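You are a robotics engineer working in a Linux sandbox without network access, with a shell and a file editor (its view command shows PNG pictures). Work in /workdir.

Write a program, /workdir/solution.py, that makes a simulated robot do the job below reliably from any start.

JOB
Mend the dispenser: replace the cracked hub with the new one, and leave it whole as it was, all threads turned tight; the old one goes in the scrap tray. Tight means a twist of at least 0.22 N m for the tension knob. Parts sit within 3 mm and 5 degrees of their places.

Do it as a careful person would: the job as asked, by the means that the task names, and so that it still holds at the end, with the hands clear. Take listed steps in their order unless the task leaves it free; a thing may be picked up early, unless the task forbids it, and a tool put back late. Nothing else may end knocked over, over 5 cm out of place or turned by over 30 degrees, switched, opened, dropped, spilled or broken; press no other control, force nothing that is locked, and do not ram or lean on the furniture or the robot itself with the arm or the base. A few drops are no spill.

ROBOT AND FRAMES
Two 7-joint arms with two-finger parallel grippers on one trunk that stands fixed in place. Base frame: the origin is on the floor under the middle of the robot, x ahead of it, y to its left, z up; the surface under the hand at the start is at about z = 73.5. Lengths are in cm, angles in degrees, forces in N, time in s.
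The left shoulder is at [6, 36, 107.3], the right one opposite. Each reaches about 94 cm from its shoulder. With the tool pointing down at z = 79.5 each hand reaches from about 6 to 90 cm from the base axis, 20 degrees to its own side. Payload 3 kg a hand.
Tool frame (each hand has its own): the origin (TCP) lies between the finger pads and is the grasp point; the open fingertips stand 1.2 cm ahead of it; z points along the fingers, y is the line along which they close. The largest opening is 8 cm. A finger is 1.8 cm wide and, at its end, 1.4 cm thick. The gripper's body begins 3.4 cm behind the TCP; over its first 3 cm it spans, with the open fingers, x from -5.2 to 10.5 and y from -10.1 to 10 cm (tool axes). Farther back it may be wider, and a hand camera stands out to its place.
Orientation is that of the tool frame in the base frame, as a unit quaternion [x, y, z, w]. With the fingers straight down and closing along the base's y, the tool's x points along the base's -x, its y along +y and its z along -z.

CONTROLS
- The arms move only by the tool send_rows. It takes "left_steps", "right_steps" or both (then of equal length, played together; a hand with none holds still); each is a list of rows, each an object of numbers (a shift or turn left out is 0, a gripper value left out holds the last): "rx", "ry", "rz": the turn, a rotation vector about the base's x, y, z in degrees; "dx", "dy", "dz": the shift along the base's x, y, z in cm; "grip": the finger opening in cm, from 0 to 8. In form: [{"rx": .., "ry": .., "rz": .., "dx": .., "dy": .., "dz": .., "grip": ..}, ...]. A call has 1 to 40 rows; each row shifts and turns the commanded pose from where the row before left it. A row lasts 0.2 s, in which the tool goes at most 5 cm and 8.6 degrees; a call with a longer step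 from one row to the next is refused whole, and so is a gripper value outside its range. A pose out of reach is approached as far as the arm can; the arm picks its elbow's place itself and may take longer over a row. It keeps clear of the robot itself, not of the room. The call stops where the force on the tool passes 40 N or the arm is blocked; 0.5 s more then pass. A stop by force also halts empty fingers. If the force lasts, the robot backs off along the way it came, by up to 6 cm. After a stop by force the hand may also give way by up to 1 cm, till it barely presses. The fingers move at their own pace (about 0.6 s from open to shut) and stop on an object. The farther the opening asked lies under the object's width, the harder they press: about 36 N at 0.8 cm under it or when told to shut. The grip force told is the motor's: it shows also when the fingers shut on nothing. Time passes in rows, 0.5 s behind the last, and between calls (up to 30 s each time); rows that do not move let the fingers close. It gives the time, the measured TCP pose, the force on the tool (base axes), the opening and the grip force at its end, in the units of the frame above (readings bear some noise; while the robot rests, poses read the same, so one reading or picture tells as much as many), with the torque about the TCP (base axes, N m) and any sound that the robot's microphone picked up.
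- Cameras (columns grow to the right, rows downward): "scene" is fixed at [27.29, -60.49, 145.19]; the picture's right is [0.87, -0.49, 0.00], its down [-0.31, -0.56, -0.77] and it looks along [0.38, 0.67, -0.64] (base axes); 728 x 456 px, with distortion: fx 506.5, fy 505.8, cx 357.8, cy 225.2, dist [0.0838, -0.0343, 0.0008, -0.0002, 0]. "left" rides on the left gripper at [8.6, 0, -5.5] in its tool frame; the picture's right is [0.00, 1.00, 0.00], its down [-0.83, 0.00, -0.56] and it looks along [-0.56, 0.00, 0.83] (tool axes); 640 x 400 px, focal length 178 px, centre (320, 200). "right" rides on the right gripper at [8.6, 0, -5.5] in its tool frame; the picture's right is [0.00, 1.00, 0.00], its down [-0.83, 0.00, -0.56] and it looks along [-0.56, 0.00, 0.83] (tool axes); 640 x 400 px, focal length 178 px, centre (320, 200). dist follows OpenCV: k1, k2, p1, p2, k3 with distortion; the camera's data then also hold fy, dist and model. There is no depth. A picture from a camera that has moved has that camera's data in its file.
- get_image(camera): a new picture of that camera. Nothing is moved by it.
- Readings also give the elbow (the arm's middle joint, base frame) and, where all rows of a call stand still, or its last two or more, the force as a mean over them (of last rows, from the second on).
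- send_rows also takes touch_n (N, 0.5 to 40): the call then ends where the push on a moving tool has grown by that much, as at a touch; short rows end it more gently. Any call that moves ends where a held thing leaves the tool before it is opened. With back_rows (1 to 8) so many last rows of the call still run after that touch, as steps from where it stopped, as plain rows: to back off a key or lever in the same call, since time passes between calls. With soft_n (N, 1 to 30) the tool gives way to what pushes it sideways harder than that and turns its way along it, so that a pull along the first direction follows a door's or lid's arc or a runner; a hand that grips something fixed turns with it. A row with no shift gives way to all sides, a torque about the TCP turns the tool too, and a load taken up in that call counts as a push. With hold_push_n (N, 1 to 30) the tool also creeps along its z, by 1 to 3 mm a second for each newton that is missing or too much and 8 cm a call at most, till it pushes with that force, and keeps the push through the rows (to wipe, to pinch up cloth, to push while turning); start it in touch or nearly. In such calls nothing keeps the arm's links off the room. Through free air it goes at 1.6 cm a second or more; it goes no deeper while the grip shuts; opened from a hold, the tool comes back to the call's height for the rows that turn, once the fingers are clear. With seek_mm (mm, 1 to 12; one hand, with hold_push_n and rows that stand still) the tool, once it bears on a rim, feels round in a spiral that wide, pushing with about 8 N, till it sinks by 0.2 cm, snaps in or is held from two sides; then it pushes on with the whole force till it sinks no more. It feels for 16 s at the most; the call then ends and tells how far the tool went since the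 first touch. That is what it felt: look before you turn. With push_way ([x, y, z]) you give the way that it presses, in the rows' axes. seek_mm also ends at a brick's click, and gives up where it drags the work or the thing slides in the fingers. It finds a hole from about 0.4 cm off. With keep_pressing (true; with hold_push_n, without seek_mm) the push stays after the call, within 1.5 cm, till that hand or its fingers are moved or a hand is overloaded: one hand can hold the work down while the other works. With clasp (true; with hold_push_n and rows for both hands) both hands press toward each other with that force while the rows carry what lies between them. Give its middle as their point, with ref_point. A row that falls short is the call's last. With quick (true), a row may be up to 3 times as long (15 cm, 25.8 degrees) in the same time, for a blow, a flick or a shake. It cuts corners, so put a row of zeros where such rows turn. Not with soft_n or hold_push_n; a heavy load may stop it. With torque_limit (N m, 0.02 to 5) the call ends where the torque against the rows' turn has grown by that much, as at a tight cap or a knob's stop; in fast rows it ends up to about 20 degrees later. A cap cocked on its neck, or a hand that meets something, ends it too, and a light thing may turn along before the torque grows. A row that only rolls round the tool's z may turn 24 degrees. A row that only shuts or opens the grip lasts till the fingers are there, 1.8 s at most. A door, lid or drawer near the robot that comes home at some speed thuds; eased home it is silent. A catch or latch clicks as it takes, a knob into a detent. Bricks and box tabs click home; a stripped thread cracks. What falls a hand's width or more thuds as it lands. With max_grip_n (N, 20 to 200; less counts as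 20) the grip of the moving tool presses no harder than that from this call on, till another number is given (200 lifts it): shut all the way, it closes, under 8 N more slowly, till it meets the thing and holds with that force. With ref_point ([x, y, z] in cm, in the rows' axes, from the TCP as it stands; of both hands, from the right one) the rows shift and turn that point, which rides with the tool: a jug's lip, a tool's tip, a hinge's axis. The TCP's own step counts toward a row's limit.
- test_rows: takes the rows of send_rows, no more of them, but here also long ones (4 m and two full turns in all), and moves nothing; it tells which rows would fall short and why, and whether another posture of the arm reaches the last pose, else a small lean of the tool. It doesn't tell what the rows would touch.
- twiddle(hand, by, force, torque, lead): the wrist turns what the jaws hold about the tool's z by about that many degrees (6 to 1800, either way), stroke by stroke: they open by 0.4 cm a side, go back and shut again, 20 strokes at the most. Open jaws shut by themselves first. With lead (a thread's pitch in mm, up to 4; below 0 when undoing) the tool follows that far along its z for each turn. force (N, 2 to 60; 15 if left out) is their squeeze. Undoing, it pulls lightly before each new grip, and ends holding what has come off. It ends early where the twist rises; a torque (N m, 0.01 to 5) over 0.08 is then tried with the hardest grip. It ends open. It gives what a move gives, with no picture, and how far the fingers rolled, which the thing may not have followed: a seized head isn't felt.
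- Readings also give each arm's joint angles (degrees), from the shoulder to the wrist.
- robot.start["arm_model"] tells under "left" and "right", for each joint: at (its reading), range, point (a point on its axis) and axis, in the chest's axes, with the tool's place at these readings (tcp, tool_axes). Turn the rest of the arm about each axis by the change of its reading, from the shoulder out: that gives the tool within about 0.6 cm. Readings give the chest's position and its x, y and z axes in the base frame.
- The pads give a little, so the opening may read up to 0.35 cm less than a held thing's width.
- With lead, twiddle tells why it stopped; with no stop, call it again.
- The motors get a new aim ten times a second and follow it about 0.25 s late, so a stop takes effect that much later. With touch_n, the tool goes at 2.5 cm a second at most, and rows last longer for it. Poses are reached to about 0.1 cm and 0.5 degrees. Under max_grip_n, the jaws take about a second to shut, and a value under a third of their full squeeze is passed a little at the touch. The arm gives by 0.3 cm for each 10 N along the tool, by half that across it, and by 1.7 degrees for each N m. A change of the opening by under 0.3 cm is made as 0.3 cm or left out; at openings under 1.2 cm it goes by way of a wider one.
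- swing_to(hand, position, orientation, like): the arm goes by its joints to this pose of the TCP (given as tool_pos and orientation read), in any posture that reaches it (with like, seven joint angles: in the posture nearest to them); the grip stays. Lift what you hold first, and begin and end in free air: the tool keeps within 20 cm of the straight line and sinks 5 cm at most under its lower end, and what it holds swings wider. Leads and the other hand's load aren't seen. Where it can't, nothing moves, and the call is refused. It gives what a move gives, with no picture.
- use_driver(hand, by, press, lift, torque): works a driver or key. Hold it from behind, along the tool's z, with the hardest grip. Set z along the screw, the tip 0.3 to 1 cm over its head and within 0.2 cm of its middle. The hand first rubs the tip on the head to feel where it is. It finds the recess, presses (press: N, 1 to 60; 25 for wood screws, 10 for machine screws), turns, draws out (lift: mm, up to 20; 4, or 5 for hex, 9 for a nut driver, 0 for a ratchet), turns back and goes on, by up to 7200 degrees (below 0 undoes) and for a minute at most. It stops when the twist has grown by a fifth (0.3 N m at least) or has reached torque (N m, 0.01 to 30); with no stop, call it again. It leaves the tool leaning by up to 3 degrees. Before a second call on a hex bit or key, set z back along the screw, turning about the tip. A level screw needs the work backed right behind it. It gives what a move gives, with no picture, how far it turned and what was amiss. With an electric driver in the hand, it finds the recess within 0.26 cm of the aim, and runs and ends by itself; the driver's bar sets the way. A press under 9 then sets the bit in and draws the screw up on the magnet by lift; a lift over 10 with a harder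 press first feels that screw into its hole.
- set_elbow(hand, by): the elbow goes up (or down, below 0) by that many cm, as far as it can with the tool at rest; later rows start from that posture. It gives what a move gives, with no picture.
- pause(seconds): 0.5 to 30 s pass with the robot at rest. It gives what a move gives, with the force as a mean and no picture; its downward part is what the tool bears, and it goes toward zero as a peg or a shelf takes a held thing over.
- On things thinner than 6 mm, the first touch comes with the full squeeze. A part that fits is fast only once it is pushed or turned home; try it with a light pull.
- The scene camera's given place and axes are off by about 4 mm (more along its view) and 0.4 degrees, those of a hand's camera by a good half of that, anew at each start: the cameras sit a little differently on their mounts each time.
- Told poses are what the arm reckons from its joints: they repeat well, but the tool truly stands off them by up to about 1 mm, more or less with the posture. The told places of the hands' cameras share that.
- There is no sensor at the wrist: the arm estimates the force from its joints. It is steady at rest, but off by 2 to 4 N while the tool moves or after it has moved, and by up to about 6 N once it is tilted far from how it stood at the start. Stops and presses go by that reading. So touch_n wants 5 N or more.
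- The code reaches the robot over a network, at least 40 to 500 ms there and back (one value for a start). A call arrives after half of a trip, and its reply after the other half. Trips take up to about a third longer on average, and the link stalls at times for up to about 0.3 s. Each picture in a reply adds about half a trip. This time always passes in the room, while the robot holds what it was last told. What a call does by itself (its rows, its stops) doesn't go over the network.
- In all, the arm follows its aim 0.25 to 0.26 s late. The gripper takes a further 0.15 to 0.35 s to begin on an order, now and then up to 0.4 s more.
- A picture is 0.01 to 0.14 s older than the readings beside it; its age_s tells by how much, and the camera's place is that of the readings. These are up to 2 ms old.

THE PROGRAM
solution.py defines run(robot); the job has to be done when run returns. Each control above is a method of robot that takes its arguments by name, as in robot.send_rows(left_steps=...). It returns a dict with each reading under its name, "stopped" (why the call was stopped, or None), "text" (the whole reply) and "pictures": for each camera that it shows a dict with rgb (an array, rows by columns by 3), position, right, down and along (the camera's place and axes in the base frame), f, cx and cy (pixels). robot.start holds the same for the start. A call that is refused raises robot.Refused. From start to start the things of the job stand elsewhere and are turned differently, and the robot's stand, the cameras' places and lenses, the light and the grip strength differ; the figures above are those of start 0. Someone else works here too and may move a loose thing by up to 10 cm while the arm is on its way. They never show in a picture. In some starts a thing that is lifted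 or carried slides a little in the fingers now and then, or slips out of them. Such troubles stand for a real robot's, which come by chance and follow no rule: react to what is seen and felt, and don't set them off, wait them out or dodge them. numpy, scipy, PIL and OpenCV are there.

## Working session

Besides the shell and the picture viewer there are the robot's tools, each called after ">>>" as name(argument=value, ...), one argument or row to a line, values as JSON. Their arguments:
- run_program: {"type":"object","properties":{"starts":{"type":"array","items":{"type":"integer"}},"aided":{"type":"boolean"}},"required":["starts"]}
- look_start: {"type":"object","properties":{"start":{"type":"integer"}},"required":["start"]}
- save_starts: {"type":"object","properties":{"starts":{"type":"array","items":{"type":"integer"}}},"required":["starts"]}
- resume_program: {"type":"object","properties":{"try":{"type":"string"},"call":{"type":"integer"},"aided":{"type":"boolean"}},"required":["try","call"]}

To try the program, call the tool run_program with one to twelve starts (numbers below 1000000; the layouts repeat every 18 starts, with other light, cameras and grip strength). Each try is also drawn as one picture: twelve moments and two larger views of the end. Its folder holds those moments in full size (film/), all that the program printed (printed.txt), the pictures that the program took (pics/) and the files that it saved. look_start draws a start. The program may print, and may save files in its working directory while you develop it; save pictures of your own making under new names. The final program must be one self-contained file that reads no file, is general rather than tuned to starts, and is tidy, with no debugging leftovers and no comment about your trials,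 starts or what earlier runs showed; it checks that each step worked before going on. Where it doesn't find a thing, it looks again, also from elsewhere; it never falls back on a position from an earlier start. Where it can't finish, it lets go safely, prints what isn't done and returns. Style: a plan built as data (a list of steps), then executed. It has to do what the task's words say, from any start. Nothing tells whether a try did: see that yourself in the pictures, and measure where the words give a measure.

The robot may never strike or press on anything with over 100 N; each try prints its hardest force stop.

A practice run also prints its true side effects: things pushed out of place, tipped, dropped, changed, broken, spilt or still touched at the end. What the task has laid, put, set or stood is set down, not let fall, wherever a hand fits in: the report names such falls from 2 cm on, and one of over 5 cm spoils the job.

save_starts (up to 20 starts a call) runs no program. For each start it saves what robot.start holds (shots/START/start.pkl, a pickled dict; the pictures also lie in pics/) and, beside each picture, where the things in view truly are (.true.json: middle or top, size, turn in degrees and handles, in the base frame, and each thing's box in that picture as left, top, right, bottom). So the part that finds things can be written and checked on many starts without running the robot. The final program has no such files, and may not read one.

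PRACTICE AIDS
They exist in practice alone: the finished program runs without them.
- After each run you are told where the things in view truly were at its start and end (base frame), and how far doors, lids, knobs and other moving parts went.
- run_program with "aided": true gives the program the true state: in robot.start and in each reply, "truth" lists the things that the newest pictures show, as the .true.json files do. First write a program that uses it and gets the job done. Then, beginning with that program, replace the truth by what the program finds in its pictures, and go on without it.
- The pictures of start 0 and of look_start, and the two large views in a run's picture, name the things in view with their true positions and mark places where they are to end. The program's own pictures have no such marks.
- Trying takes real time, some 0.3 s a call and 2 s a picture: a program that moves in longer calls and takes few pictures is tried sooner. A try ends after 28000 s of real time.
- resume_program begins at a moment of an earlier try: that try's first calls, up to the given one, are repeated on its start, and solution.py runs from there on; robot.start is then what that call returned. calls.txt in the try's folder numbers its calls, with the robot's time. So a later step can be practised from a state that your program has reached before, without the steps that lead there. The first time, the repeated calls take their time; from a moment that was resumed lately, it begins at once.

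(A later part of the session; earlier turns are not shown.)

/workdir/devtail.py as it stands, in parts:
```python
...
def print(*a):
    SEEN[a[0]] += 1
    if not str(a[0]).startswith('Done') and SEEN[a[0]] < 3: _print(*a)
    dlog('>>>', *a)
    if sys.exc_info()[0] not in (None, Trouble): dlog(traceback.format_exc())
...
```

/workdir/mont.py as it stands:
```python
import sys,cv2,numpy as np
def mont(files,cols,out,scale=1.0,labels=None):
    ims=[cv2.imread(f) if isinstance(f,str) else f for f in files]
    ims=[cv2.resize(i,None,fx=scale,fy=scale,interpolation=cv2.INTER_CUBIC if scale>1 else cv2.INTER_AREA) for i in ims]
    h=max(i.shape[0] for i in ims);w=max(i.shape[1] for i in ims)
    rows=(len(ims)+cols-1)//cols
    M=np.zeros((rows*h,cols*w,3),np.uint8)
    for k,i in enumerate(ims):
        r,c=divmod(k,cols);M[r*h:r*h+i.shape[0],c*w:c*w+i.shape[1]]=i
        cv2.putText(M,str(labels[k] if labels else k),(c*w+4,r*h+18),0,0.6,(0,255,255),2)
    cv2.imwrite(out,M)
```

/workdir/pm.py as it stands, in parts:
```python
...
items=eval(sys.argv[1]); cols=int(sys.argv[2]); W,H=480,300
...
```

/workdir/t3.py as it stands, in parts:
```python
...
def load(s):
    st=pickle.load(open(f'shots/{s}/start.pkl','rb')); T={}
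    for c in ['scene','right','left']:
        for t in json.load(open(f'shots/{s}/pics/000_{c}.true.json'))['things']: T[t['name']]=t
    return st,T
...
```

View /workdir/v/ends_033.png

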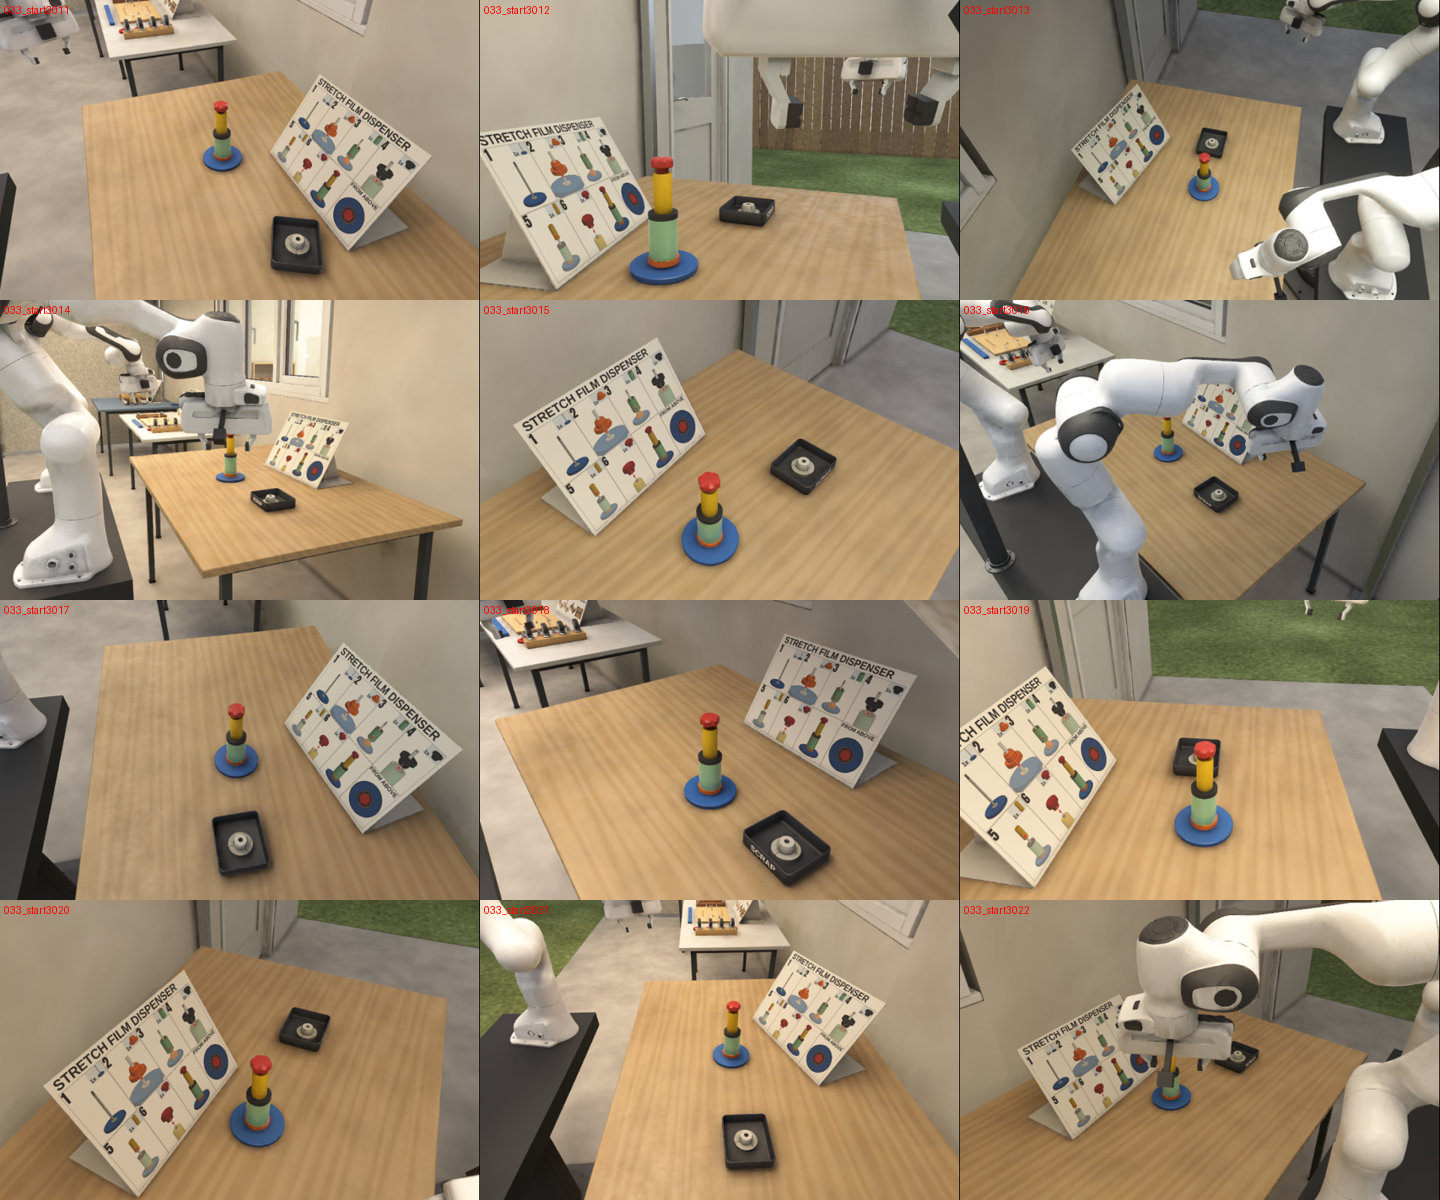

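View /workdir/runs/033_start3017/film.png

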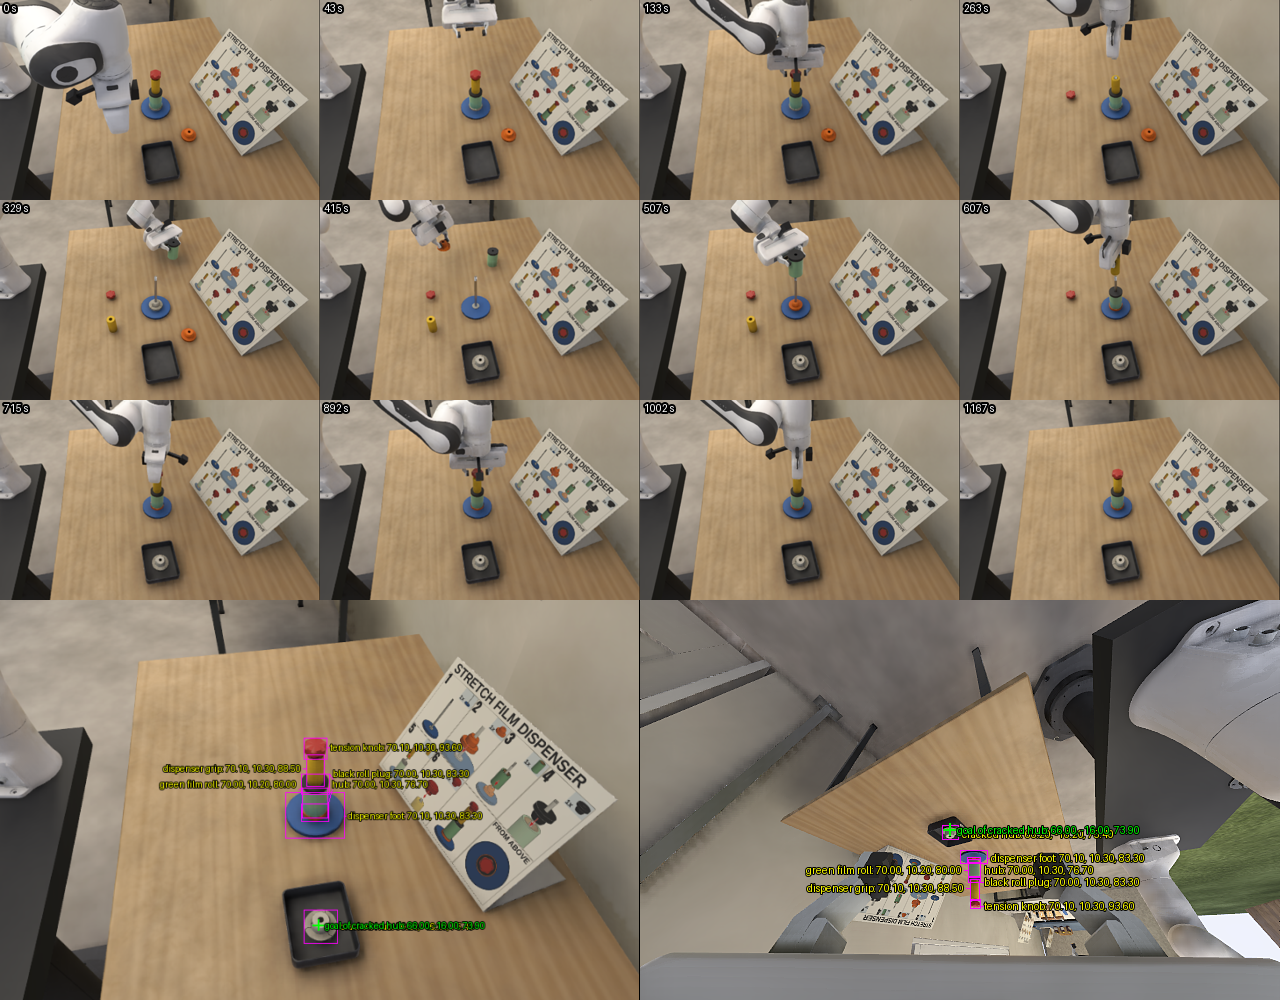

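```bash
cd /workdir && wc -l runs/033_start3017/calls.txt && awk 'NR>0' runs/033_start3017/calls.txt | tail -150 | cut -c1-190 | grep -n -i -E "twiddle|torque" | head -60; grep -n "fast, but not down" -B45 -A40 src/*.py | cut -d- -f3- | cut -c1-170 | head -150
```

```text
301 runs/033_start3017/calls.txt
99:250 715.0 s twiddle
100:251 788.8 s twiddle
121:272 892.2 s twiddle
122:273 956.7 s twiddle
123:274 990.1 s twiddle
138:289 1065.9 s twiddle
139:290 1143.0 s twiddle
        """Bring the held part over the tip of the rod and down to its seat."""
        bench, part = self.bench, hand.load
        self.over_tip(hand, put)
        mouth = ROD_TIP - Plug.IN_ROLL * part.plugged
        for aim in [np.zeros(3)] if part is bench.knob else self.AIMS:
            if hand.move(self.pose_on_rod(hand, put, mouth + 0.8, aim), step=0.4, touch_n=7):
                raise Trouble(f"the {part.name} met the rod too soon")
            self.check_load(hand, bench.view(hand.side))
            hand.move(self.pose_on_rod(hand, put, mouth + 0.5, aim), step=0.3)
            if part is bench.knob:
                self.lower(hand, self.pose_on_rod(hand, put, mouth, aim))
                return self.screw_on(hand, part)
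            if self.enters(hand, put, mouth, aim):
                break
            hand.move(hand.aim.shifted(UP * (TABLE + mouth + 0.8 - part.position[2])), step=0.5)
        else:
            raise Trouble(f"the {part.name} does not go over the tip of the rod")
        self.seat(hand, put)
        self.let_go(hand, "rod")
        part.axes = np.eye(3)
        if part.fitting.angle > 30:
            bench.rod_azimuth = put.route[-1].azimuth
        view = bench.view(hand.side)
        bench.confirm(bench.foot, [view], 0.5)
        if bench.shows(bench.plug if part.plugged else part, [view]) is False:
            part.place = "lost"
            raise Trouble(f"the {part.name} is not to be seen on its seat")

    def screw_on(self, hand, knob):
        """Twiddle the knob, which rests on the tip, until the twist has risen; then bear down and turn it home."""
        hand.load, knob.place, knob.axes = None, "lost", np.eye(3)
        turned, home = 0.0, False
        while not home and turned < 5000:
            reply = hand.twiddle(900, self.TWIST, 10 * self.PITCH)
            turned += max(reply["fingers rolled"], 400)
            if "rose to the torque" in reply["text"]:
                hand.grip(0)
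                home = hand.press_and_turn(18, 1.5, torque_limit=2 * self.TWIST) or reply["fingers rolled"] < 10
        hand.grip(7)
        hand.move(hand.aim.backed(BACK), step=1.2)
        hand.clear = True
        if not home:
            raise Trouble("the knob does not come tight")
        knob.place = "rod"
        if abs(self.knob_level(hand) - knob.seat) > 0.4:
src/80_job.py:424:            raise Trouble("the knob is fast, but not down on the grip")
        self.knob_tight = True

    def knob_level(self, hand):
        """The height of the knob over the table, as seen from the side."""
        bench = self.bench
        self.visit(hand, [Pose(bench.foot.point(19) - heading(a) * 13, tool_axes(a, 67)) for a in range(-180, 180, 20)])
        view = bench.view(hand.side)
        fitted, share = fit(bench.knob, [view], bench.others(bench.knob), (0.03, 0.03, 1, 0, 0, 0), 1.2)
        return fitted.position[2] - TABLE if share > 0.3 else np.inf

    def move_on(self, name, goal):
        """Take a part one move nearer to its goal; returns whether it is there."""
        bench = self.bench
        part = bench.things[name]
        for thing in bench.things.values():
            if thing.place == "lost" and thing in (bench.foot, part):
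                self.look_for(thing)
            elif thing.place == "lost":
                bench.search(thing, bench.all_views())
        if bench.bearer(part).place == goal and (part is not bench.knob or goal == "table" or self.knob_tight):
            return True
        hand, place = next((h for h in bench.hands if h.load is part), None), goal
        if hand is None:
            if part.place == "table" and not part.inspected:
                self.inspect(part)
                return False
            pick, place = self.choose(part, goal)
            if pick is None:
                self.drag_clear(part)
                return False
            hand = pick.hand
            self.take(part, pick)
        self.lift(hand)
        bench.measure_load(hand, bench.view(hand.side))
        for place in dict.fromkeys([place, "table"]):
            put = self.plan_put(hand, part, place, hand.q, hand.aim, hand.grasp, hand.width)
            if put:
                self.thread(hand, put) if place == "rod" else self.set_down(hand, put, place)
                self.detours[name] += [part.position] * (place != goal)
                return place == goal
```

```bash
cd /workdir && sed -n 236,301p runs/033_start3017/calls.txt | cut -c1-200; ls runs/033_start3017/pics | tail -60 | grep png | tr '\n' ' '; ls runs/033_start3017/film; for d in runs/033_start*; do echo $d $(grep -c twiddle $d/calls.txt) $(tail -1 $d/calls.txt); done
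```

```text
236 639.1 s send_rows
237 641.0 s send_rows
238 642.7 s send_rows
239 643.0 s get_image
240 649.3 s send_rows
241 649.6 s get_image
242 650.0 s get_image
243 651.9 s send_rows
244 652.2 s get_image
245 652.6 s get_image
246 654.2 s send_rows
247 654.5 s get_image
248 655.9 s send_rows
249 657.7 s send_rows
250 715.0 s twiddle
251 788.8 s twiddle
252 790.9 s send_rows
253 794.9 s send_rows
254 796.3 s send_rows
255 798.1 s send_rows
256 800.1 s send_rows
257 803.9 s swing_to
258 805.8 s send_rows
259 806.1 s get_image
260 807.5 s send_rows
261 810.0 s send_rows
262 812.9 s swing_to
263 813.1 s get_image
264 813.5 s get_image
265 815.1 s send_rows
266 815.3 s get_image
267 818.1 s send_rows
268 820.2 s send_rows
269 822.3 s send_rows
270 823.2 s send_rows
271 827.4 s send_rows
272 892.2 s twiddle
273 956.7 s twiddle
274 990.1 s twiddle
275 991.0 s send_rows
276 992.6 s send_rows
277 996.2 s send_rows
278 996.4 s get_image
279 999.1 s send_rows
280 999.4 s get_image
281 999.8 s get_image
282 1001.7 s send_rows
283 1002.0 s get_image
284 1002.4 s get_image
285 1004.0 s send_rows
286 1004.3 s get_image
287 1005.8 s send_rows
288 1007.5 s send_rows
289 1065.9 s twiddle
290 1143.0 s twiddle
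291 1144.9 s send_rows
292 1147.3 s send_rows
293 1149.1 s send_rows
294 1150.9 s send_rows
295 1152.9 s send_rows
296 1156.4 s swing_to
297 1158.3 s send_rows
298 1158.6 s get_image
299 1160.1 s send_rows
300 1162.7 s send_rows
301 1167.2 s swing_to
228_left.png 229_scene.png 231_left.png 236_left.png 238_left.png 239_scene.png 241_left.png 242_scene.png 244_left.png 251_left.png 254_left.png 255_scene.png 257_left.png 262_left.png 264_left.png 265_scene.png 267_left.png 268_scene.png 270_left.png 284_left.png 288_left.png 289_scene.png 291_left.png 305_left.png 307_left.png 308_scene.png 310_left.png 311_scene.png 313_left.png 327_left.png 00_0s.png
01_43s.png
02_133s.png
03_263s.png
04_329s.png
05_415s.png
06_507s.png
07_607s.png
08_715s.png
09_892s.png
10_1002s.png
11_1167s.png
runs/033_start3011 5 240 750.2 s swing_to
runs/033_start3012 5 320 859.2 s swing_to
runs/033_start3013 5 220 677.6 s swing_to
runs/033_start3014 5 239 721.6 s swing_to
runs/033_start3015 5 238 701.5 s swing_to
runs/033_start3016 4 239 701.9 s swing_to
runs/033_start3017 10 301 1167.2 s swing_to
runs/033_start3018 5 234 676.6 s swing_to
runs/033_start3019 5 283 929.9 s swing_to
runs/033_start3020 5 354 996.2 s swing_to
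runs/033_start3021 5 274 791.9 s swing_to
runs/033_start3022 6 253 766.1 s swing_to
```

```bash
cd /workdir && sed -n 1,380p src/80_job.py | cut -c1-200
```

```text
# ---------------------------------------------------------------- doing the job

class Job:
    """The skills that the steps of the plan call. Each raises Trouble where its check fails."""

    # Offsets from the rod, ahead of and beside the hand, at which a bore is tried in turn.
    AIMS = [heading(a) * r - [0.13, 0, 0] for r, a in [(0, 0)] + [(r, a) for r in (0.17, 0.32) for a in (180, 0, 90, 270)]]
    PITCH, TWIST = 0.15, 0.25

    def __init__(self, robot):
        self.bench = Bench(robot)
        self.first_views = [self.bench.view(*item) for item in robot.start["pictures"].items()]
        self.main, self.helper = self.bench.hands
        self.spots, self.lanes, self.detours = None, {}, defaultdict(list)
        self.knob_tight = True
        for hand in self.bench.hands:
            hand.rest = self.resting_place(hand) or hand.rest

    # ---- getting about with an empty hand

    def resting_place(self, hand):
        """A pose at the side, where the arm hides least and its camera looks over the table."""
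        sign = np.sign(hand.arm.shoulder[1])
        eye = next(v.eye for v in self.first_views if v.camera == "scene")
        rays = unit(np.array([[x, y, TABLE] for x in range(45, 90, 8) for y in range(-30, 50, 8)]) - eye)

        def hiding(bodies):
            to = bodies[..., :3] - eye
            return 3 * ((to ** 2).sum(-1)[..., None] - (to @ rays.T) ** 2 < bodies[..., 3:] ** 2).any(1).mean(1)

        poses = [Pose([x, sign * y, HOVER + z], tool_axes(sign * 120, -15)) for x in (38, 48) for y in (56, 62) for z in (0, 10)]
        return Planner(self.bench, hand).best_pose(poses, hiding)

    def withdraw(self, hand, level=HOVER):
        """Lift a hand to a level, or as near to that as the arm goes."""
        away, hand.clear = hand.aim.backed(0 if hand.clear else BACK), True
        if hand.pose.position[2] < level - 1:
            with suppress(Shortfall):
                hand.move(away, away.raised_to(level))

    def travel(self, hand, pose, q):
        """Swing to a pose high over the table, arriving in the posture q."""
        planner = Planner(self.bench, hand)
        for level in HOVER + np.array([0, 8, 16]):
            self.withdraw(hand, level)
            high = pose.raised_to(level)
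            end = hand.arm.solve(q, Pose.stack([high]), 8)[0][0]
            if planner.can_swing(hand.q, end):
                hand.swing(high, end)
                if level > pose.position[2] + 1:
                    hand.move(pose)
                return
        hand.fail(pose, "has no free way")

    def park(self, hand):
        if not hand.parked:
            self.travel(hand, *hand.rest)
            hand.parked = True

    def visit(self, hand, poses):
        """Go to the best of some poses; returns whether there was one."""
        self.park(self.bench.partner(hand))
        best = Planner(self.bench, hand).best_pose(poses)
        if best:
            self.travel(hand, best[0].raised_to(HOVER), best[1])
            if best[0].position[2] < HOVER:
                hand.move(best[0])
        return bool(best)

    def recover(self):
        """Open the empty hands and lift them clear; jaws that are shut on nothing go up first."""
        for hand in self.bench.hands:
            if hand.load is None and not hand.parked:
                if hand.width < 0.4:
                    self.withdraw(hand)
                hand.grip(8)
                self.withdraw(hand)

    # ---- looking

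    def glance(self, hand):
        """Views from a hand and from the scene camera; stops the step if something has been moved."""
        views = [self.bench.view(hand.side), self.bench.view("scene")]
        if self.bench.review(views):
            raise Trouble("things are no longer where the move was planned for")
        return views[0]

    def look_for(self, thing):
        """Find a thing, from more and more points of view."""
        bench = self.bench
        if bench.search(thing, bench.all_views()):
            return
        points = np.array([(58, 20), (58, -15), (72, 5), (58, 45), (58, -40), (72, 30), (72, -22), (42, 0)], float)
        if thing.position is not None:
            points = points[np.argsort(np.linalg.norm(points - thing.position[:2], axis=1))]
        for x, y in points:
            hand = min(bench.hands, key=lambda h: abs(h.arm.shoulder[1] - y) - 30 * (not h.parked))
            if all(h.load is None for h in bench.hands):
                self.visit(hand, [Pose([x, y, HOVER + 2], tool_axes(a, 20)) for a in range(-180, 180, 30)])
            if bench.search(thing, [bench.view(hand.side), bench.view("scene")]):
                return
        thing.mirages.clear()
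        raise Trouble(f"the {thing.name} is nowhere to be seen")

    def inspect(self, part):
        """Look closely at a part from two sides, to be sure how it lies."""
        bench, views = self.bench, []
        for side in (60, -60):
            for height, hand in product((14, 24), (self.main, self.helper)):
                out = bearing(part.middle - hand.arm.shoulder)
                poses = [Pose(at_height(part.middle, TABLE + height) - heading(a) * tilt / 5, tool_axes(a, tilt))
                         for a in out + side + np.array([-30, 0, 30]) for tilt in (-15, 0, 15, 30)]
                if self.visit(hand, poses):
                    views.append(bench.view(hand.side))
                    break
        if not views or not bench.search(part, views, 14):
            part.place = "lost"
            part.mirages.append(part.middle)
            raise Trouble(f"the {part.name} is not where it seemed to be")
        part.inspected = True
        part.mirages.clear()

    def survey(self):
        """Find everything, and choose the hand that works at the dispenser."""
        bench = self.bench
        for thing in (bench.leaflet, bench.foot, bench.tray, bench.things["new hub"]):
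            if thing.position is None and not bench.search(thing, self.first_views):
                self.look_for(thing)
        self.main, self.helper = sorted(bench.hands, key=lambda h: np.linalg.norm(h.arm.shoulder - bench.foot.position))
        spots = np.array([[x, y, TABLE] for x in range(NEAREST, 84, 3) for y in range(-40, 54, 3)], float)
        rims = spots[:, None, None] + np.array([[r * heading(a) for a in (90, 180, 270)] for r in (6, 12, 18)])
        wood = np.max([v.sample(v.like("wood"), v.project(rims)) * v.inside(v.project(rims)) for v in self.first_views], 0)
        near_edge = wood.min(2) < 0.5
        self.spots = spots[~near_edge[:, 0]], 0.25 * near_edge[~near_edge[:, 0]].sum(1)

    def calibrate(self):
        """Look at the dispenser from several sides, to learn how the cameras sit on their mounts."""
        bench, hand, views = self.bench, self.main, []
        foot, hub, knob = bench.foot, bench.things["new hub"], bench.knob
        out = bearing(foot.position - hand.arm.shoulder)
        for side, tilt, back, height in ((180, 0, 0, 33), (90, 0, 0, 26), (270, 0, 0, 26), (50, 67, 9, 11), (-50, 67, 9, 11)):
            poses = [Pose(foot.position + UP * height - heading(a) * back, tool_axes(a, tilt))
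                     for a in out + side + np.array([-20, -10, 0, 10, 20])]
            if self.visit(hand, poses):
                views.append(bench.view(hand.side))
                if bench.review(views[-1:]):
                    raise Trouble("things were moved while the cameras were being checked")
        knob.axes = settle(knob, views, bench.others(knob), 1.0).axes
        stack = [bench.things[name] for name in ("foot", "plug", "grip", "knob")]
        bench.mounts[hand.side] = fit_mount([stack, [hub]], views, bench.others(), 1.0)
        if not bench.confirm(foot, views, 1.0):
            self.look_for(foot)
            raise Trouble("the views do not agree on where the dispenser stands")
        bench.confirm(bench.tray, views, 1.0)
        hub.inspected = bool(bench.confirm(hub, views, 1.0)) and hub.tilt < 10
        bench.mounts["scene"] = fit_mount([stack, [hub], [bench.tray]], [bench.view("scene")], bench.others(), 0.15)
        for name, part, ignored in (("rod", bench.scrap, bench.stack()[1:]), (hub.name, hub, [])):
            planner = Planner(bench, hand, part, ignored)
            for pick in (planner.picks(True) or planner.picks(False))[:1]:
                self.keep_free(name, pick.pose)

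    # ---- choosing a way

    def keep_free(self, name, pose):
        """Note the room that a hand needs to come to something, so that nothing is put there."""
        self.lanes[name] = np.vstack([pose.backed(by).place(hand_spheres(8)) for by in (0, 7, 14)])

    def spots_for(self, part, hand):
        """Spots on the table that the hand reaches, and from which the part can go on to where it belongs."""
        bench, scrap = self.bench, part is self.bench.scrap
        taker = min(bench.hands, key=lambda h: np.linalg.norm(h.arm.shoulder - bench.tray.position)) if scrap else self.main
        lanes = [lane for name, lane in self.lanes.items() if name != part.name]
        spots, cost = self.spots
        if hand is not taker:
            cost = cost + 2 * squeeze(-np.linalg.norm((spots - hand.arm.shoulder)[:, :2], axis=1), -86, -68)
        for stop in self.detours[part.name]:
            cost = cost + 1.5 * ramp(-np.linalg.norm(spots - stop, axis=1), -16, -8)
        return Planner(bench, taker, part).free_spots(spots, cost, lanes, not scrap)

    def plan_put(self, hand, part, place, q, start, held, width, spots=None):
        tray, planner = self.bench.tray, Planner(self.bench, hand, part)
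        if place == "rod":
            able = hand is self.main and (part is not self.bench.knob or self.bench.can_twiddle(held))
            return planner.put_on_rod(q, start, held, width) if able else None
        if place == "tray":
            return planner.put_down(q, start, held, width, [(tray.position, 0)], TABLE + Tray.FLOOR, [tray])
        return planner.put_down(q, start, held, width, spots or self.spots_for(part, hand))

    def choose(self, part, goal):
        """The best pick, if any, and where it leads: straight to the goal, or else to a better spot on the table."""
        best = np.inf, None, None
        for place in dict.fromkeys([goal, "table"]):
            detour = 2.0 * (place != goal) * (1 + len(self.detours[part.name]))
            if place == "rod" and part.tilt > 10 or best[0] < detour + 0.3:
                continue
            fitting = "rod" in (place, part.place)
            for hand in [self.main] if fitting else [self.main, self.helper]:
                picks = Planner(self.bench, hand, part).picks(fitting)
                spots = self.spots_for(part, hand) if picks and place == "table" else None
                for pick in picks:
                    cost = pick.cost + detour + 0.7 * (hand is self.helper)
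                    if cost + 0.5 > best[0]:
                        break
                    held = pick.pose.inner(part.pose)
                    put = self.plan_put(hand, part, place, pick.q_onward, pick.onward, held, pick.grasp.width, spots)
                    if put and cost + put.cost < best[0]:
                        best = cost + put.cost, pick, place
        return best[1:]

    # ---- taking

    def reach(self, part, pick):
        """Bring the open jaws around a part, aiming by what the hand sees on its way."""
        bench, hand = self.bench, pick.hand
        anchor = bench.foot if part.place == "rod" else part
        planned, lean = anchor.middle, part.axis

        def aim(view):
            if bench.confirm(anchor, [view]) is False:
                anchor.place = "lost"
            if anchor.place == "lost" or np.linalg.norm(anchor.middle - planned) > 2:
                hand.fail(pick.pose, f"does not find the {anchor.name} where it was")
            veer = bearing(part.axis) - bearing(lean) if 10 < part.tilt < 170 else 0
            return grasp_pose(part, pick.grasp, pick.pose.azimuth + veer)

        self.park(bench.partner(hand))
        self.travel(hand, pick.pose.backed(BACK).raised_to(HOVER), pick.q_hover)
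        hand.move(aim(self.glance(hand)).backed(BACK), grip=opening_for(pick.grasp))
        pose = aim(bench.view(hand.side))
        hand.clear = False
        hand.move(pose.backed(1.5), step=0.5, touch_n=9)
        hand.move(pose, step=0.25, touch_n=7)
        if np.linalg.norm(hand.pose.position - pose.position) > 0.4:
            hand.fail(pose, f"met something on its way to the {part.name}")

    def take(self, part, pick):
        hand, on_rod = pick.hand, part.place == "rod"
        self.reach(part, pick)
        if on_rod and part.fitting.angle > 30:
            self.bench.rod_azimuth = pick.pose.azimuth
        hand.hold(part, pick.grasp.width)
        self.lanes.pop(part.name, None)
        if on_rod and part is self.bench.knob:
            self.unscrew(hand, part)

    def drag_clear(self, part):
        """Draw or push a part that can't be taken where it lies away from its neighbours."""
        hands = self.bench.hands if part.place == "table" else []
        pick = min(filter(None, (Planner(self.bench, hand, part).drag() for hand in hands)), key=lambda p: p.cost, default=None)
        if pick is None:
            part.place = "lost"
            raise Trouble(f"no way was found to move the {part.name}")
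        self.reach(part, pick)
        hand, shift, part.place = pick.hand, pick.onward.position - pick.pose.position, "lost"
        hand.grip(0)
        hand.move(hand.aim.shifted(shift + UP * 0.3), step=0.5, touch_n=12)
        hand.move(hand.aim.shifted(-0.6 * unit(shift)))
        part.position, hand.clear = part.position + shift, True
        self.recover()

    def unscrew(self, hand, knob):
        """Take the knob off its thread; the hand ends holding it over the rod.

        While the knob is stiff the hand bears down on it, or the free foot would turn along.
        """
        hand.load, knob.place, self.knob_tight, wrist = None, "rod", False, hand.q[6]
        stiff = True
        for _ in range(6):
            if stiff:
                hand.grip(0)
                hand.press_and_turn(-48, 4)
            text = hand.twiddle(-1000, self.TWIST, -10 * self.PITCH)["text"]
            stiff = "rose to the torque" in text
            if "come off" in text:
                knob.adopt(Pose(hand.pose.position - UP * knob.fitting.height, np.eye(3)))
                hand.hold(knob, knob.fitting.width)
                self.lift(hand)
                return hand.roll_to(wrist)
        knob.place = "lost"
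        raise Trouble("the knob does not come off its thread")

    def lift(self, hand):
        """Raise the held part straight up, off the rod or off the table."""
        part, foot = hand.load, self.bench.foot
        if np.linalg.norm((part.position - foot.position)[:2]) < 2:
            rise = TABLE + ROD_TIP + 2 - part.position[2]
            if rise > 0.3 and hand.move(hand.aim.shifted(UP * rise), step=0.5, touch_n=14):
                raise Trouble(f"the {part.name} sticks on the rod")
        elif part.position[2] < TABLE + 4.5:
            hand.move(hand.aim.shifted(UP * 5), step=1)

    # ---- putting

    def check_load(self, hand, view):
        if self.bench.measure_load(hand, view):
            raise Trouble(f"the {hand.load.name} has slid in the jaws")

    def lower(self, hand, pose, drag=1):
        """Lower the held part towards a pose until it rests on something; returns how far above the pose."""
        for force in (6, 9):
            if hand.pose.position[2] < pose.position[2] + 0.9 or not hand.move(pose.shifted(UP * 0.7), step=0.5, touch_n=force + drag):
                if not hand.move(pose.shifted(-UP * 7), step=0.15, touch_n=force):
                    raise Trouble(f"the {hand.load.name} finds nothing to rest on")
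            if hand.pose.position[2] < pose.position[2] + 0.3:
                break
        return hand.pose.position[2] - pose.position[2]

    def let_go(self, hand, place):
        hand.release(place)
        hand.move(hand.aim.backed(BACK), step=1.2)
        hand.clear = True

    def set_down(self, hand, put, place):
        """Bring the held part down on the table or in the tray."""
        bench, part = self.bench, hand.load
        hand.move(*put.route[:-1], step=2)
        self.check_load(hand, self.glance(hand))
        pose = holding_pose(hand.grasp, put.spot, put.route[-1].azimuth)
        if self.lower(hand, pose) > 1.3:
            hand.fail(pose, f"found something in the way of the {part.name}")
        self.let_go(hand, place)
        part.adopt(part.resting(part.middle, part.nearest_rest(put.spot.tilt), bearing(part.axis), bench.tray.floor(part.middle)))
        if bench.confirm(part, [bench.view(hand.side)]) is False or (place == "tray") != bench.tray.holds(part.middle):
            part.place = "lost"
            raise Trouble(f"the {part.name} did not stay where it was put")
        if place == "table":
            part.inspected = put.spot.tilt < 12
            self.keep_free(part.name, pose)

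    def over_tip(self, hand, put):
        """Carry the held part past a look at the foot to just over the rod."""
        bench, foot = self.bench, self.bench.foot
        planned = foot.position
        hand.move(*put.route[:-3], step=2)
        view = self.glance(hand)
        if bench.confirm(foot, [view], 1.0, 0.5 * (hand.load.fitting.angle > 30)) is False:
            foot.place = "lost"
        if foot.place == "lost" or np.linalg.norm(foot.position - planned) > 2:
            raise Trouble("the foot of the dispenser is not where it was")
        self.check_load(hand, view)
        hand.move(put.route[-3], self.pose_on_rod(hand, put, ROD_TIP + 2), step=2)
        self.check_load(hand, self.glance(hand))

    def pose_on_rod(self, hand, put, level, aim=np.zeros(3)):
        """The tool's pose that has the held part around the rod at that level, or off it by an aim."""
        azimuth = put.route[-1].azimuth
        target = hand.load.at(self.bench.foot.point(level) + turn(UP * np.radians(azimuth)) @ aim, np.eye(3))
        return holding_pose(hand.grasp, target, azimuth)

    def plug_rides_up(self, hand):
        """Whether the rod has missed the bore of the loose plug and is lifting it out of the roll."""
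        view, plug = self.bench.view(hand.side), self.bench.plug
        fitted, share = fit_held(plug, view, hand.pose)
        return share < 0.4 or fitted.position[2] > plug.position[2] + 0.3 or angle_between(fitted.axis, plug.axis) > 4

    def enters(self, hand, put, mouth, aim):
        """Feel the bore of the held part over the tip of the rod; returns whether that has gone in."""
        plugged = hand.load.plugged
        for depth in (1.2, 2.2, 3.4)[:3 if plugged else 1]:
            if hand.move(self.pose_on_rod(hand, put, mouth - depth, aim), step=0.15, touch_n=6) or plugged and self.plug_rides_up(hand):
                return False
        return True

    def seat(self, hand, put):
        """Lower the held part along the rod to its seat. The roll, with its wide bore, may have to be swung onto the hub."""
        part, held = hand.load, hand.grasp
        top, back = held.position + held.axes[:, 2] * part.height, np.copysign(1, grasp_angle(held) - part.fitting.angle)
        for swing in (0, 4, 8, -4, -8) if part is self.bench.roll else (0,):
            if swing:
                spin, level = turn([0, np.radians(swing * back), 0]), part.position[2] - TABLE
                hand.grasp = Pose(top + spin @ (held.position - top), spin @ held.axes)
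                hand.move(self.pose_on_rod(hand, put, level + 0.8), step=0.3, degrees=2)
            above = self.lower(hand, self.pose_on_rod(hand, put, part.seat), 7)
            if -1 < above < 0.45:
                return
        raise Trouble(f"the {part.name} comes to rest {above:.1f} cm off its seat")

    def thread(self, hand, put):
        """Bring the held part over the tip of the rod and down to its seat."""
        bench, part = self.bench, hand.load
```

```bash
cd /workdir && python3 - <<'E'
import json,glob
for f in sorted(glob.glob('runs/033_start3017/pics/*.json')):
    n=int(f.split('/')[-1][:3])
    if n>=255:
        d=json.load(open(f))
        print(f.split('/')[-1], {k:(v if not isinstance(v,list) else [round(x,2) for x in v]) for k,v in d.items() if k in('position','along','time_s','age_s')})
E
cat pm.py
```

```text
255_scene.json {'position': [58.47, -52.15, 154.45], 'along': [0.12, 0.63, -0.76], 'age_s': 0.092}
257_left.json {'position': [41.72, 21.99, 87.22], 'along': [0.55, -0.14, -0.83], 'age_s': 0.019}
262_left.json {'position': [41.79, 22.24, 86.26], 'along': [0.54, -0.15, -0.82], 'age_s': 0.041}
264_left.json {'position': [61.07, 12.24, 102.72], 'along': [0.54, -0.15, -0.83], 'age_s': 0.04}
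265_scene.json {'position': [58.47, -52.15, 154.45], 'along': [0.12, 0.63, -0.76], 'age_s': 0.099}
267_left.json {'position': [61.01, 12.07, 102.73], 'along': [0.54, -0.15, -0.83], 'age_s': 0.019}
268_scene.json {'position': [58.47, -52.15, 154.45], 'along': [0.12, 0.63, -0.76], 'age_s': 0.088}
270_left.json {'position': [61.08, 12.16, 101.59], 'along': [0.54, -0.15, -0.83], 'age_s': 0.042}
284_left.json {'position': [71.81, 24.29, 102.55], 'along': [-0.1, -0.53, -0.84], 'age_s': 0.031}
288_left.json {'position': [60.95, 12.15, 111.98], 'along': [0.54, -0.15, -0.83], 'age_s': 0.04}
289_scene.json {'position': [58.47, -52.15, 154.45], 'along': [0.12, 0.63, -0.76], 'age_s': 0.065}
291_left.json {'position': [61.62, 12.3, 106.04], 'along': [0.54, -0.14, -0.83], 'age_s': 0.036}
305_left.json {'position': [61.58, 11.78, 102.91], 'along': [0.55, -0.1, -0.83], 'age_s': 0.029}
307_left.json {'position': [61.46, 11.51, 102.82], 'along': [0.56, -0.09, -0.83], 'age_s': 0.042}
308_scene.json {'position': [58.47, -52.15, 154.45], 'along': [0.12, 0.63, -0.76], 'age_s': 0.101}
310_left.json {'position': [61.42, 11.63, 102.62], 'along': [0.56, -0.1, -0.82], 'age_s': 0.045}
311_scene.json {'position': [58.47, -52.15, 154.45], 'along': [0.12, 0.63, -0.76], 'age_s': 0.09}
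313_left.json {'position': [61.42, 11.54, 101.48], 'along': [0.56, -0.09, -0.82], 'age_s': 0.028}
327_left.json {'position': [72.4, 24.66, 102.44], 'along': [-0.09, -0.54, -0.84], 'age_s': 0.036}
import sys,glob
from PIL import Image, ImageDraw
items=eval(sys.argv[1]); cols=int(sys.argv[2]); W,H=480,300
M=Image.new('RGB',(W*cols,H*((len(items)+cols-1)//cols)))
for k,(r,n) in enumerate(items):
    f=glob.glob(f'runs/{r}/pics/{n:03d}_*.png')[0]
    im=Image.open(f).convert('RGB').resize((W,H)); ImageDraw.Draw(im).text((4,4),r[9:]+' '+f.split('/')[-1],fill='red')
    M.paste(im,(k%cols*W,k//cols*H))
M.save('v/z.png')
```

```bash
cd /workdir && python3 - <<'E'
from PIL import Image, ImageDraw
import glob
R='runs/033_start3017/pics/'
M=Image.new('RGB',(1500,1000))
for k,(n,box) in enumerate([('284_left',(220,40,420,240)),('327_left',(220,40,420,240)),('270_left',(220,120,420,320)),('313_left',(220,120,420,320)),('268_scene',(290,100,430,240)),('289_scene',(290,130,430,270))]):
    im=Image.open(R+n+'.png').convert('RGB').crop(box).resize((500,500),Image.BICUBIC); ImageDraw.Draw(im).text((4,4),n,fill='red')
    M.paste(im,(k%3*500,k//3*500))
M.save('v/z.png')
E
```

```text
(no output)
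```

View /workdir/v/z.png

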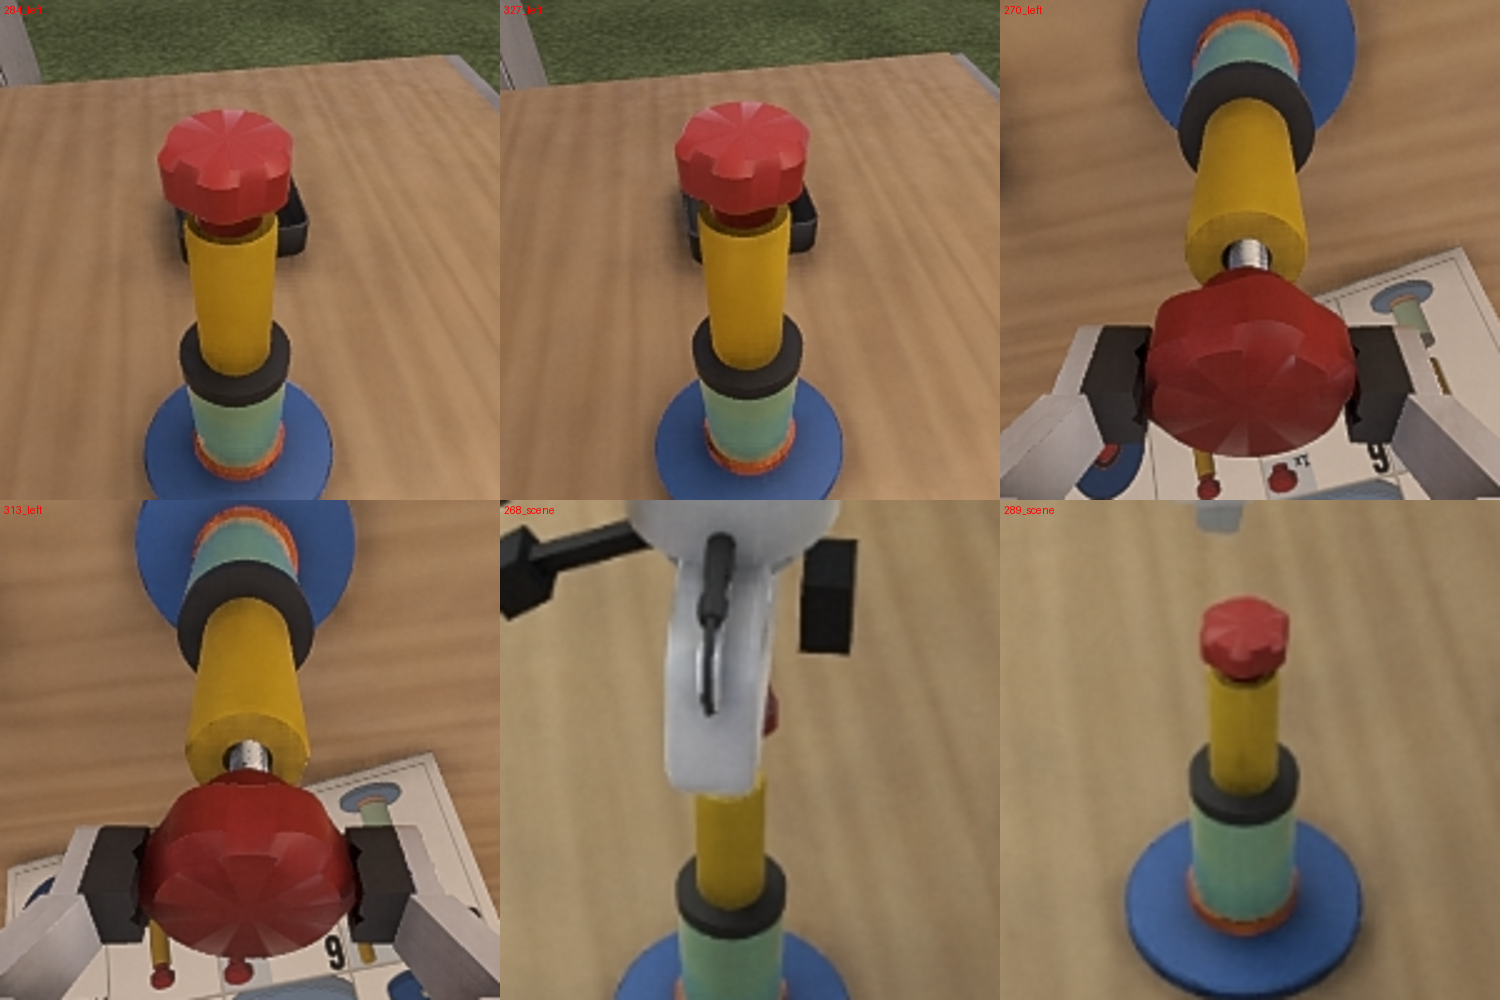

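```bash
cd /workdir && ls src; grep -n "def fit\b" -A62 src/*.py | cut -d- -f3- | cut -c1-180; grep -n "def confirm" -A40 src/*.py | cut -d- -f3- | cut -c1-180; cat t31.py | head -50
```

```text
10_geom.py
20_arm.py
30_things.py
40_vision.py
50_hand.py
60_bench.py
70_planner.py
80_job.py
90_run.py
src/40_vision.py:233:def fit(thing, views, others, slack, play=2.0, frame=np.eye(3), pivot=None, with_bore=False):
    """A copy of the thing, moved so that its outline lies on the edges in the views, and the share that does.

    slack: how far it may be expected to be shifted along (cm) and turned about (degrees) the frame's axes;
    play: how far off (cm) its outline may be at first; pivot: the height on its axis about which it turns.
    """
    spread = np.r_[slack[:3], np.radians(slack[3:]), 0.4 * bool(thing.spins), 0.3] + 1e-5

    def refine(pose):
        moved, share = np.zeros(8), 0.0
        for share_of_play in (1, 1, 0.6, 0.35, 0.2, 0.1, 0, 0):
            centre = pose.point(pose.height / 2 if pivot is None else pivot)
            normal, right, good, count = np.diag(spread ** -2), -moved / spread ** 2, 0.0, 1e-9
            for view in views:
                reach = int(np.clip(share_of_play * play * view.focal[0] / max(view.depth(centre), 3), 2, 30))
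                points, normals, pixels, weights = view.edges(pose, others, reach, with_bore and reach < 9)
                if len(points) < 6:
                    continue
                miss, gradient = view.misfit(points, normals, pixels)
                miss -= moved[7]
                lever = np.cross(points - centre, gradient)
                rows = np.column_stack([gradient @ frame, lever @ frame, lever @ pose.axis, np.ones(len(miss))])
                good, count = good + np.sum((weights > 0.3) * np.exp(-0.3 * miss ** 2)), count + len(miss)
                weights = weights / (1 + (miss / (0.35 * reach)) ** 2) * (0.2 if view.camera == "scene" else 1)
                normal, right = normal + (rows.T * weights) @ rows, right + (rows.T * weights) @ miss
            step = np.linalg.solve(normal, right)
            moved, share = moved + step, good / count
            spin = turn(frame @ step[3:6] + pose.axis * step[6])
            pose = pose.at(centre + frame @ step[:3] + spin @ (pose.position - centre), spin @ pose.axes)
        return pose, share

    starts = [thing.at(thing.position, thing.axes @ turn(UP * np.radians(spin))) for spin in thing.spins or [0]]
    return max(map(refine, starts), key=lambda result: result[1])


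def settle(thing, views, others, play=2.0):
    """Fit a thing that stands or lies on a level surface."""
    return fit(thing, views, others, (3, 3, 0, 0, 0, 25 if 10 < thing.tilt < 170 else 0), play)[0]


def fit_held(part, view, tool):
    """Fit a part between the jaws, where it can slide and pivot but hardly move along the line of closing.

    It is taken to have stayed as it was unless another pose fits clearly better.
    """
    pivot = np.clip((tool.position - part.position) @ part.axis, 0, part.height)
    still = fit(part, [view], [], (0.2, 0.1, 0.2, 0.5, 1, 0.5), 0.25, tool.axes, pivot, True)
    slid = [fit(part.at(part.position + UP * z), [view], [], (0.6, 0.15, 0.6, 1, 6, 1), 1.0, tool.axes, pivot, True)
            for z in (0, -0.8, 0.8)]
    best = max(slid, key=lambda result: result[1])
    return best if best[1] > still[1] + 0.06 else still


def fit_mount(groups, views, others, doubt):
    """The shift and turn of a camera on its mount with which its views agree on where some things stand.

    The things of a group stand on one axis, which may be as far as doubt (cm) from where it is believed to be.
    """
    marks = [(g, thing) for g, group in enumerate(groups) for thing in group]
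    spread = np.r_[[0.3] * 3, np.radians([0.35] * 3), [0.03] * 3 * len(views), [doubt] * 2 * len(groups), [0.3] * len(marks)]
    state = np.zeros(len(spread))
    for reach in (12, 8, 5, 3, 2, 2):
        normal, right = np.diag(spread ** -2), -state / spread ** 2
src/60_bench.py:64:    def confirm(self, thing, views, play=2.0, blur=0.0):
        """Whether the views show a resting thing about where it is believed to be; None if they can't tell.

        If they do, its pose is refined, unless they put it off by less than their blur (cm).
        A view that only grazes the table can't tell how far away the thing is.
        """
        others, views = self.others(thing), [v for v in views if angle_between(v.eye - thing.middle, UP) < 66]
        if not views or match(thing, views, others)[1] < 0.15:
            return None
        fitted = settle(thing, views, others, play)
        if match(fitted, views, others)[0] < 0.4:
            return False
        if np.linalg.norm(fitted.middle - thing.middle) >= blur:
            thing.adopt(fitted)
            self.restack()
        return True

    def locate(self, thing, views, reach):
        """A copy of a thing where the views show it, be that on the rod, in the tray or on the table, or None."""
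        if thing is self.leaflet:
            return find_leaflet(thing, views)
        others = self.others(thing, *(self.stack() if thing is self.foot else []))
        if not isinstance(thing, Part):
            return find(thing.on("table"), views, others, reach)
        seat = self.seated(thing)
        if thing.may_be_at(seat.middle, reach) and self.shows(seat, views):
            return seat
        if thing is self.scrap:
            found = find(thing.on("tray"), views, others, reach)
            if found is not None and self.tray.holds(found.middle):
                return found
        return find(thing.on("table"), views, others, reach)

    def search(self, thing, views, reach=np.inf):
        """Look for a thing within reach of where it was; returns whether it was found."""
        found = self.locate(thing, views, reach)
        if found is None:
            return False
        thing.adopt(found)
        thing.place, thing.inspected = found.place, False
        self.restack()
from tplan import *
job,b=setup(2003)
def pic(n,c):
    p=json.load(open(f'runs/029_start2003/pics/{n}_{c}.json')); p['rgb']=cv2.imread(f'runs/029_start2003/pics/{n}_{c}.png')[...,::-1]
    return View(p,c,np.zeros((0,4)))
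g=b.things['grip']; k=b.knob
k.adopt(k.resting(np.array([59,35.1,0]))); k.place='table'
b.things['new hub'].place='rod'; b.scrap.adopt(b.scrap.resting(b.tray.position,floor=73.9)); b.scrap.place='tray'; b.restack()
g.place='lost'
vs=[pic(374,'left'),pic(379,'left')]
print(b.search(g,vs), g.middle.round(1), bearing(g.axis), g.tilt, 'leaflet',b.leaflet.position.round(1),bearing(b.leaflet.axes[:,0]))
from mont import mont
mont([draw(v,[g,b.leaflet,b.foot]) for v in vs],2,'v/z.png',1.0,['a','b'])
if __name__=='__main__':
  for hand in b.hands:
    P=Planner(b,hand,g)
    options=[(Grasp(tilt+lean_towards(g,a),g.height/2,0.2,2*g.radius),a) for a in range(-180,180,15) for tilt in(-18,0,18,34,46)]
    poses=Pose.stack([grasp_pose(g,*o) for o in options])
    q,miss=P.arm.solve(np.tile(hand.home,(len(options),1)),poses,26,0.3)
    R=P.rooms(q,poses,opening=6.9,tight=P.own+P.things)
    sh=np.minimum(R-P.least[:,None],0)/np.array([3,3,1,1,1,1,1])[:,None]
    for i in np.argsort(-sh.sum(0)+miss)[:7]: print(hand.side,options[i][1],round(options[i][0].angle-lean_towards(g,options[i][1])),R[:,i].round(1),round(miss[i],1))
```

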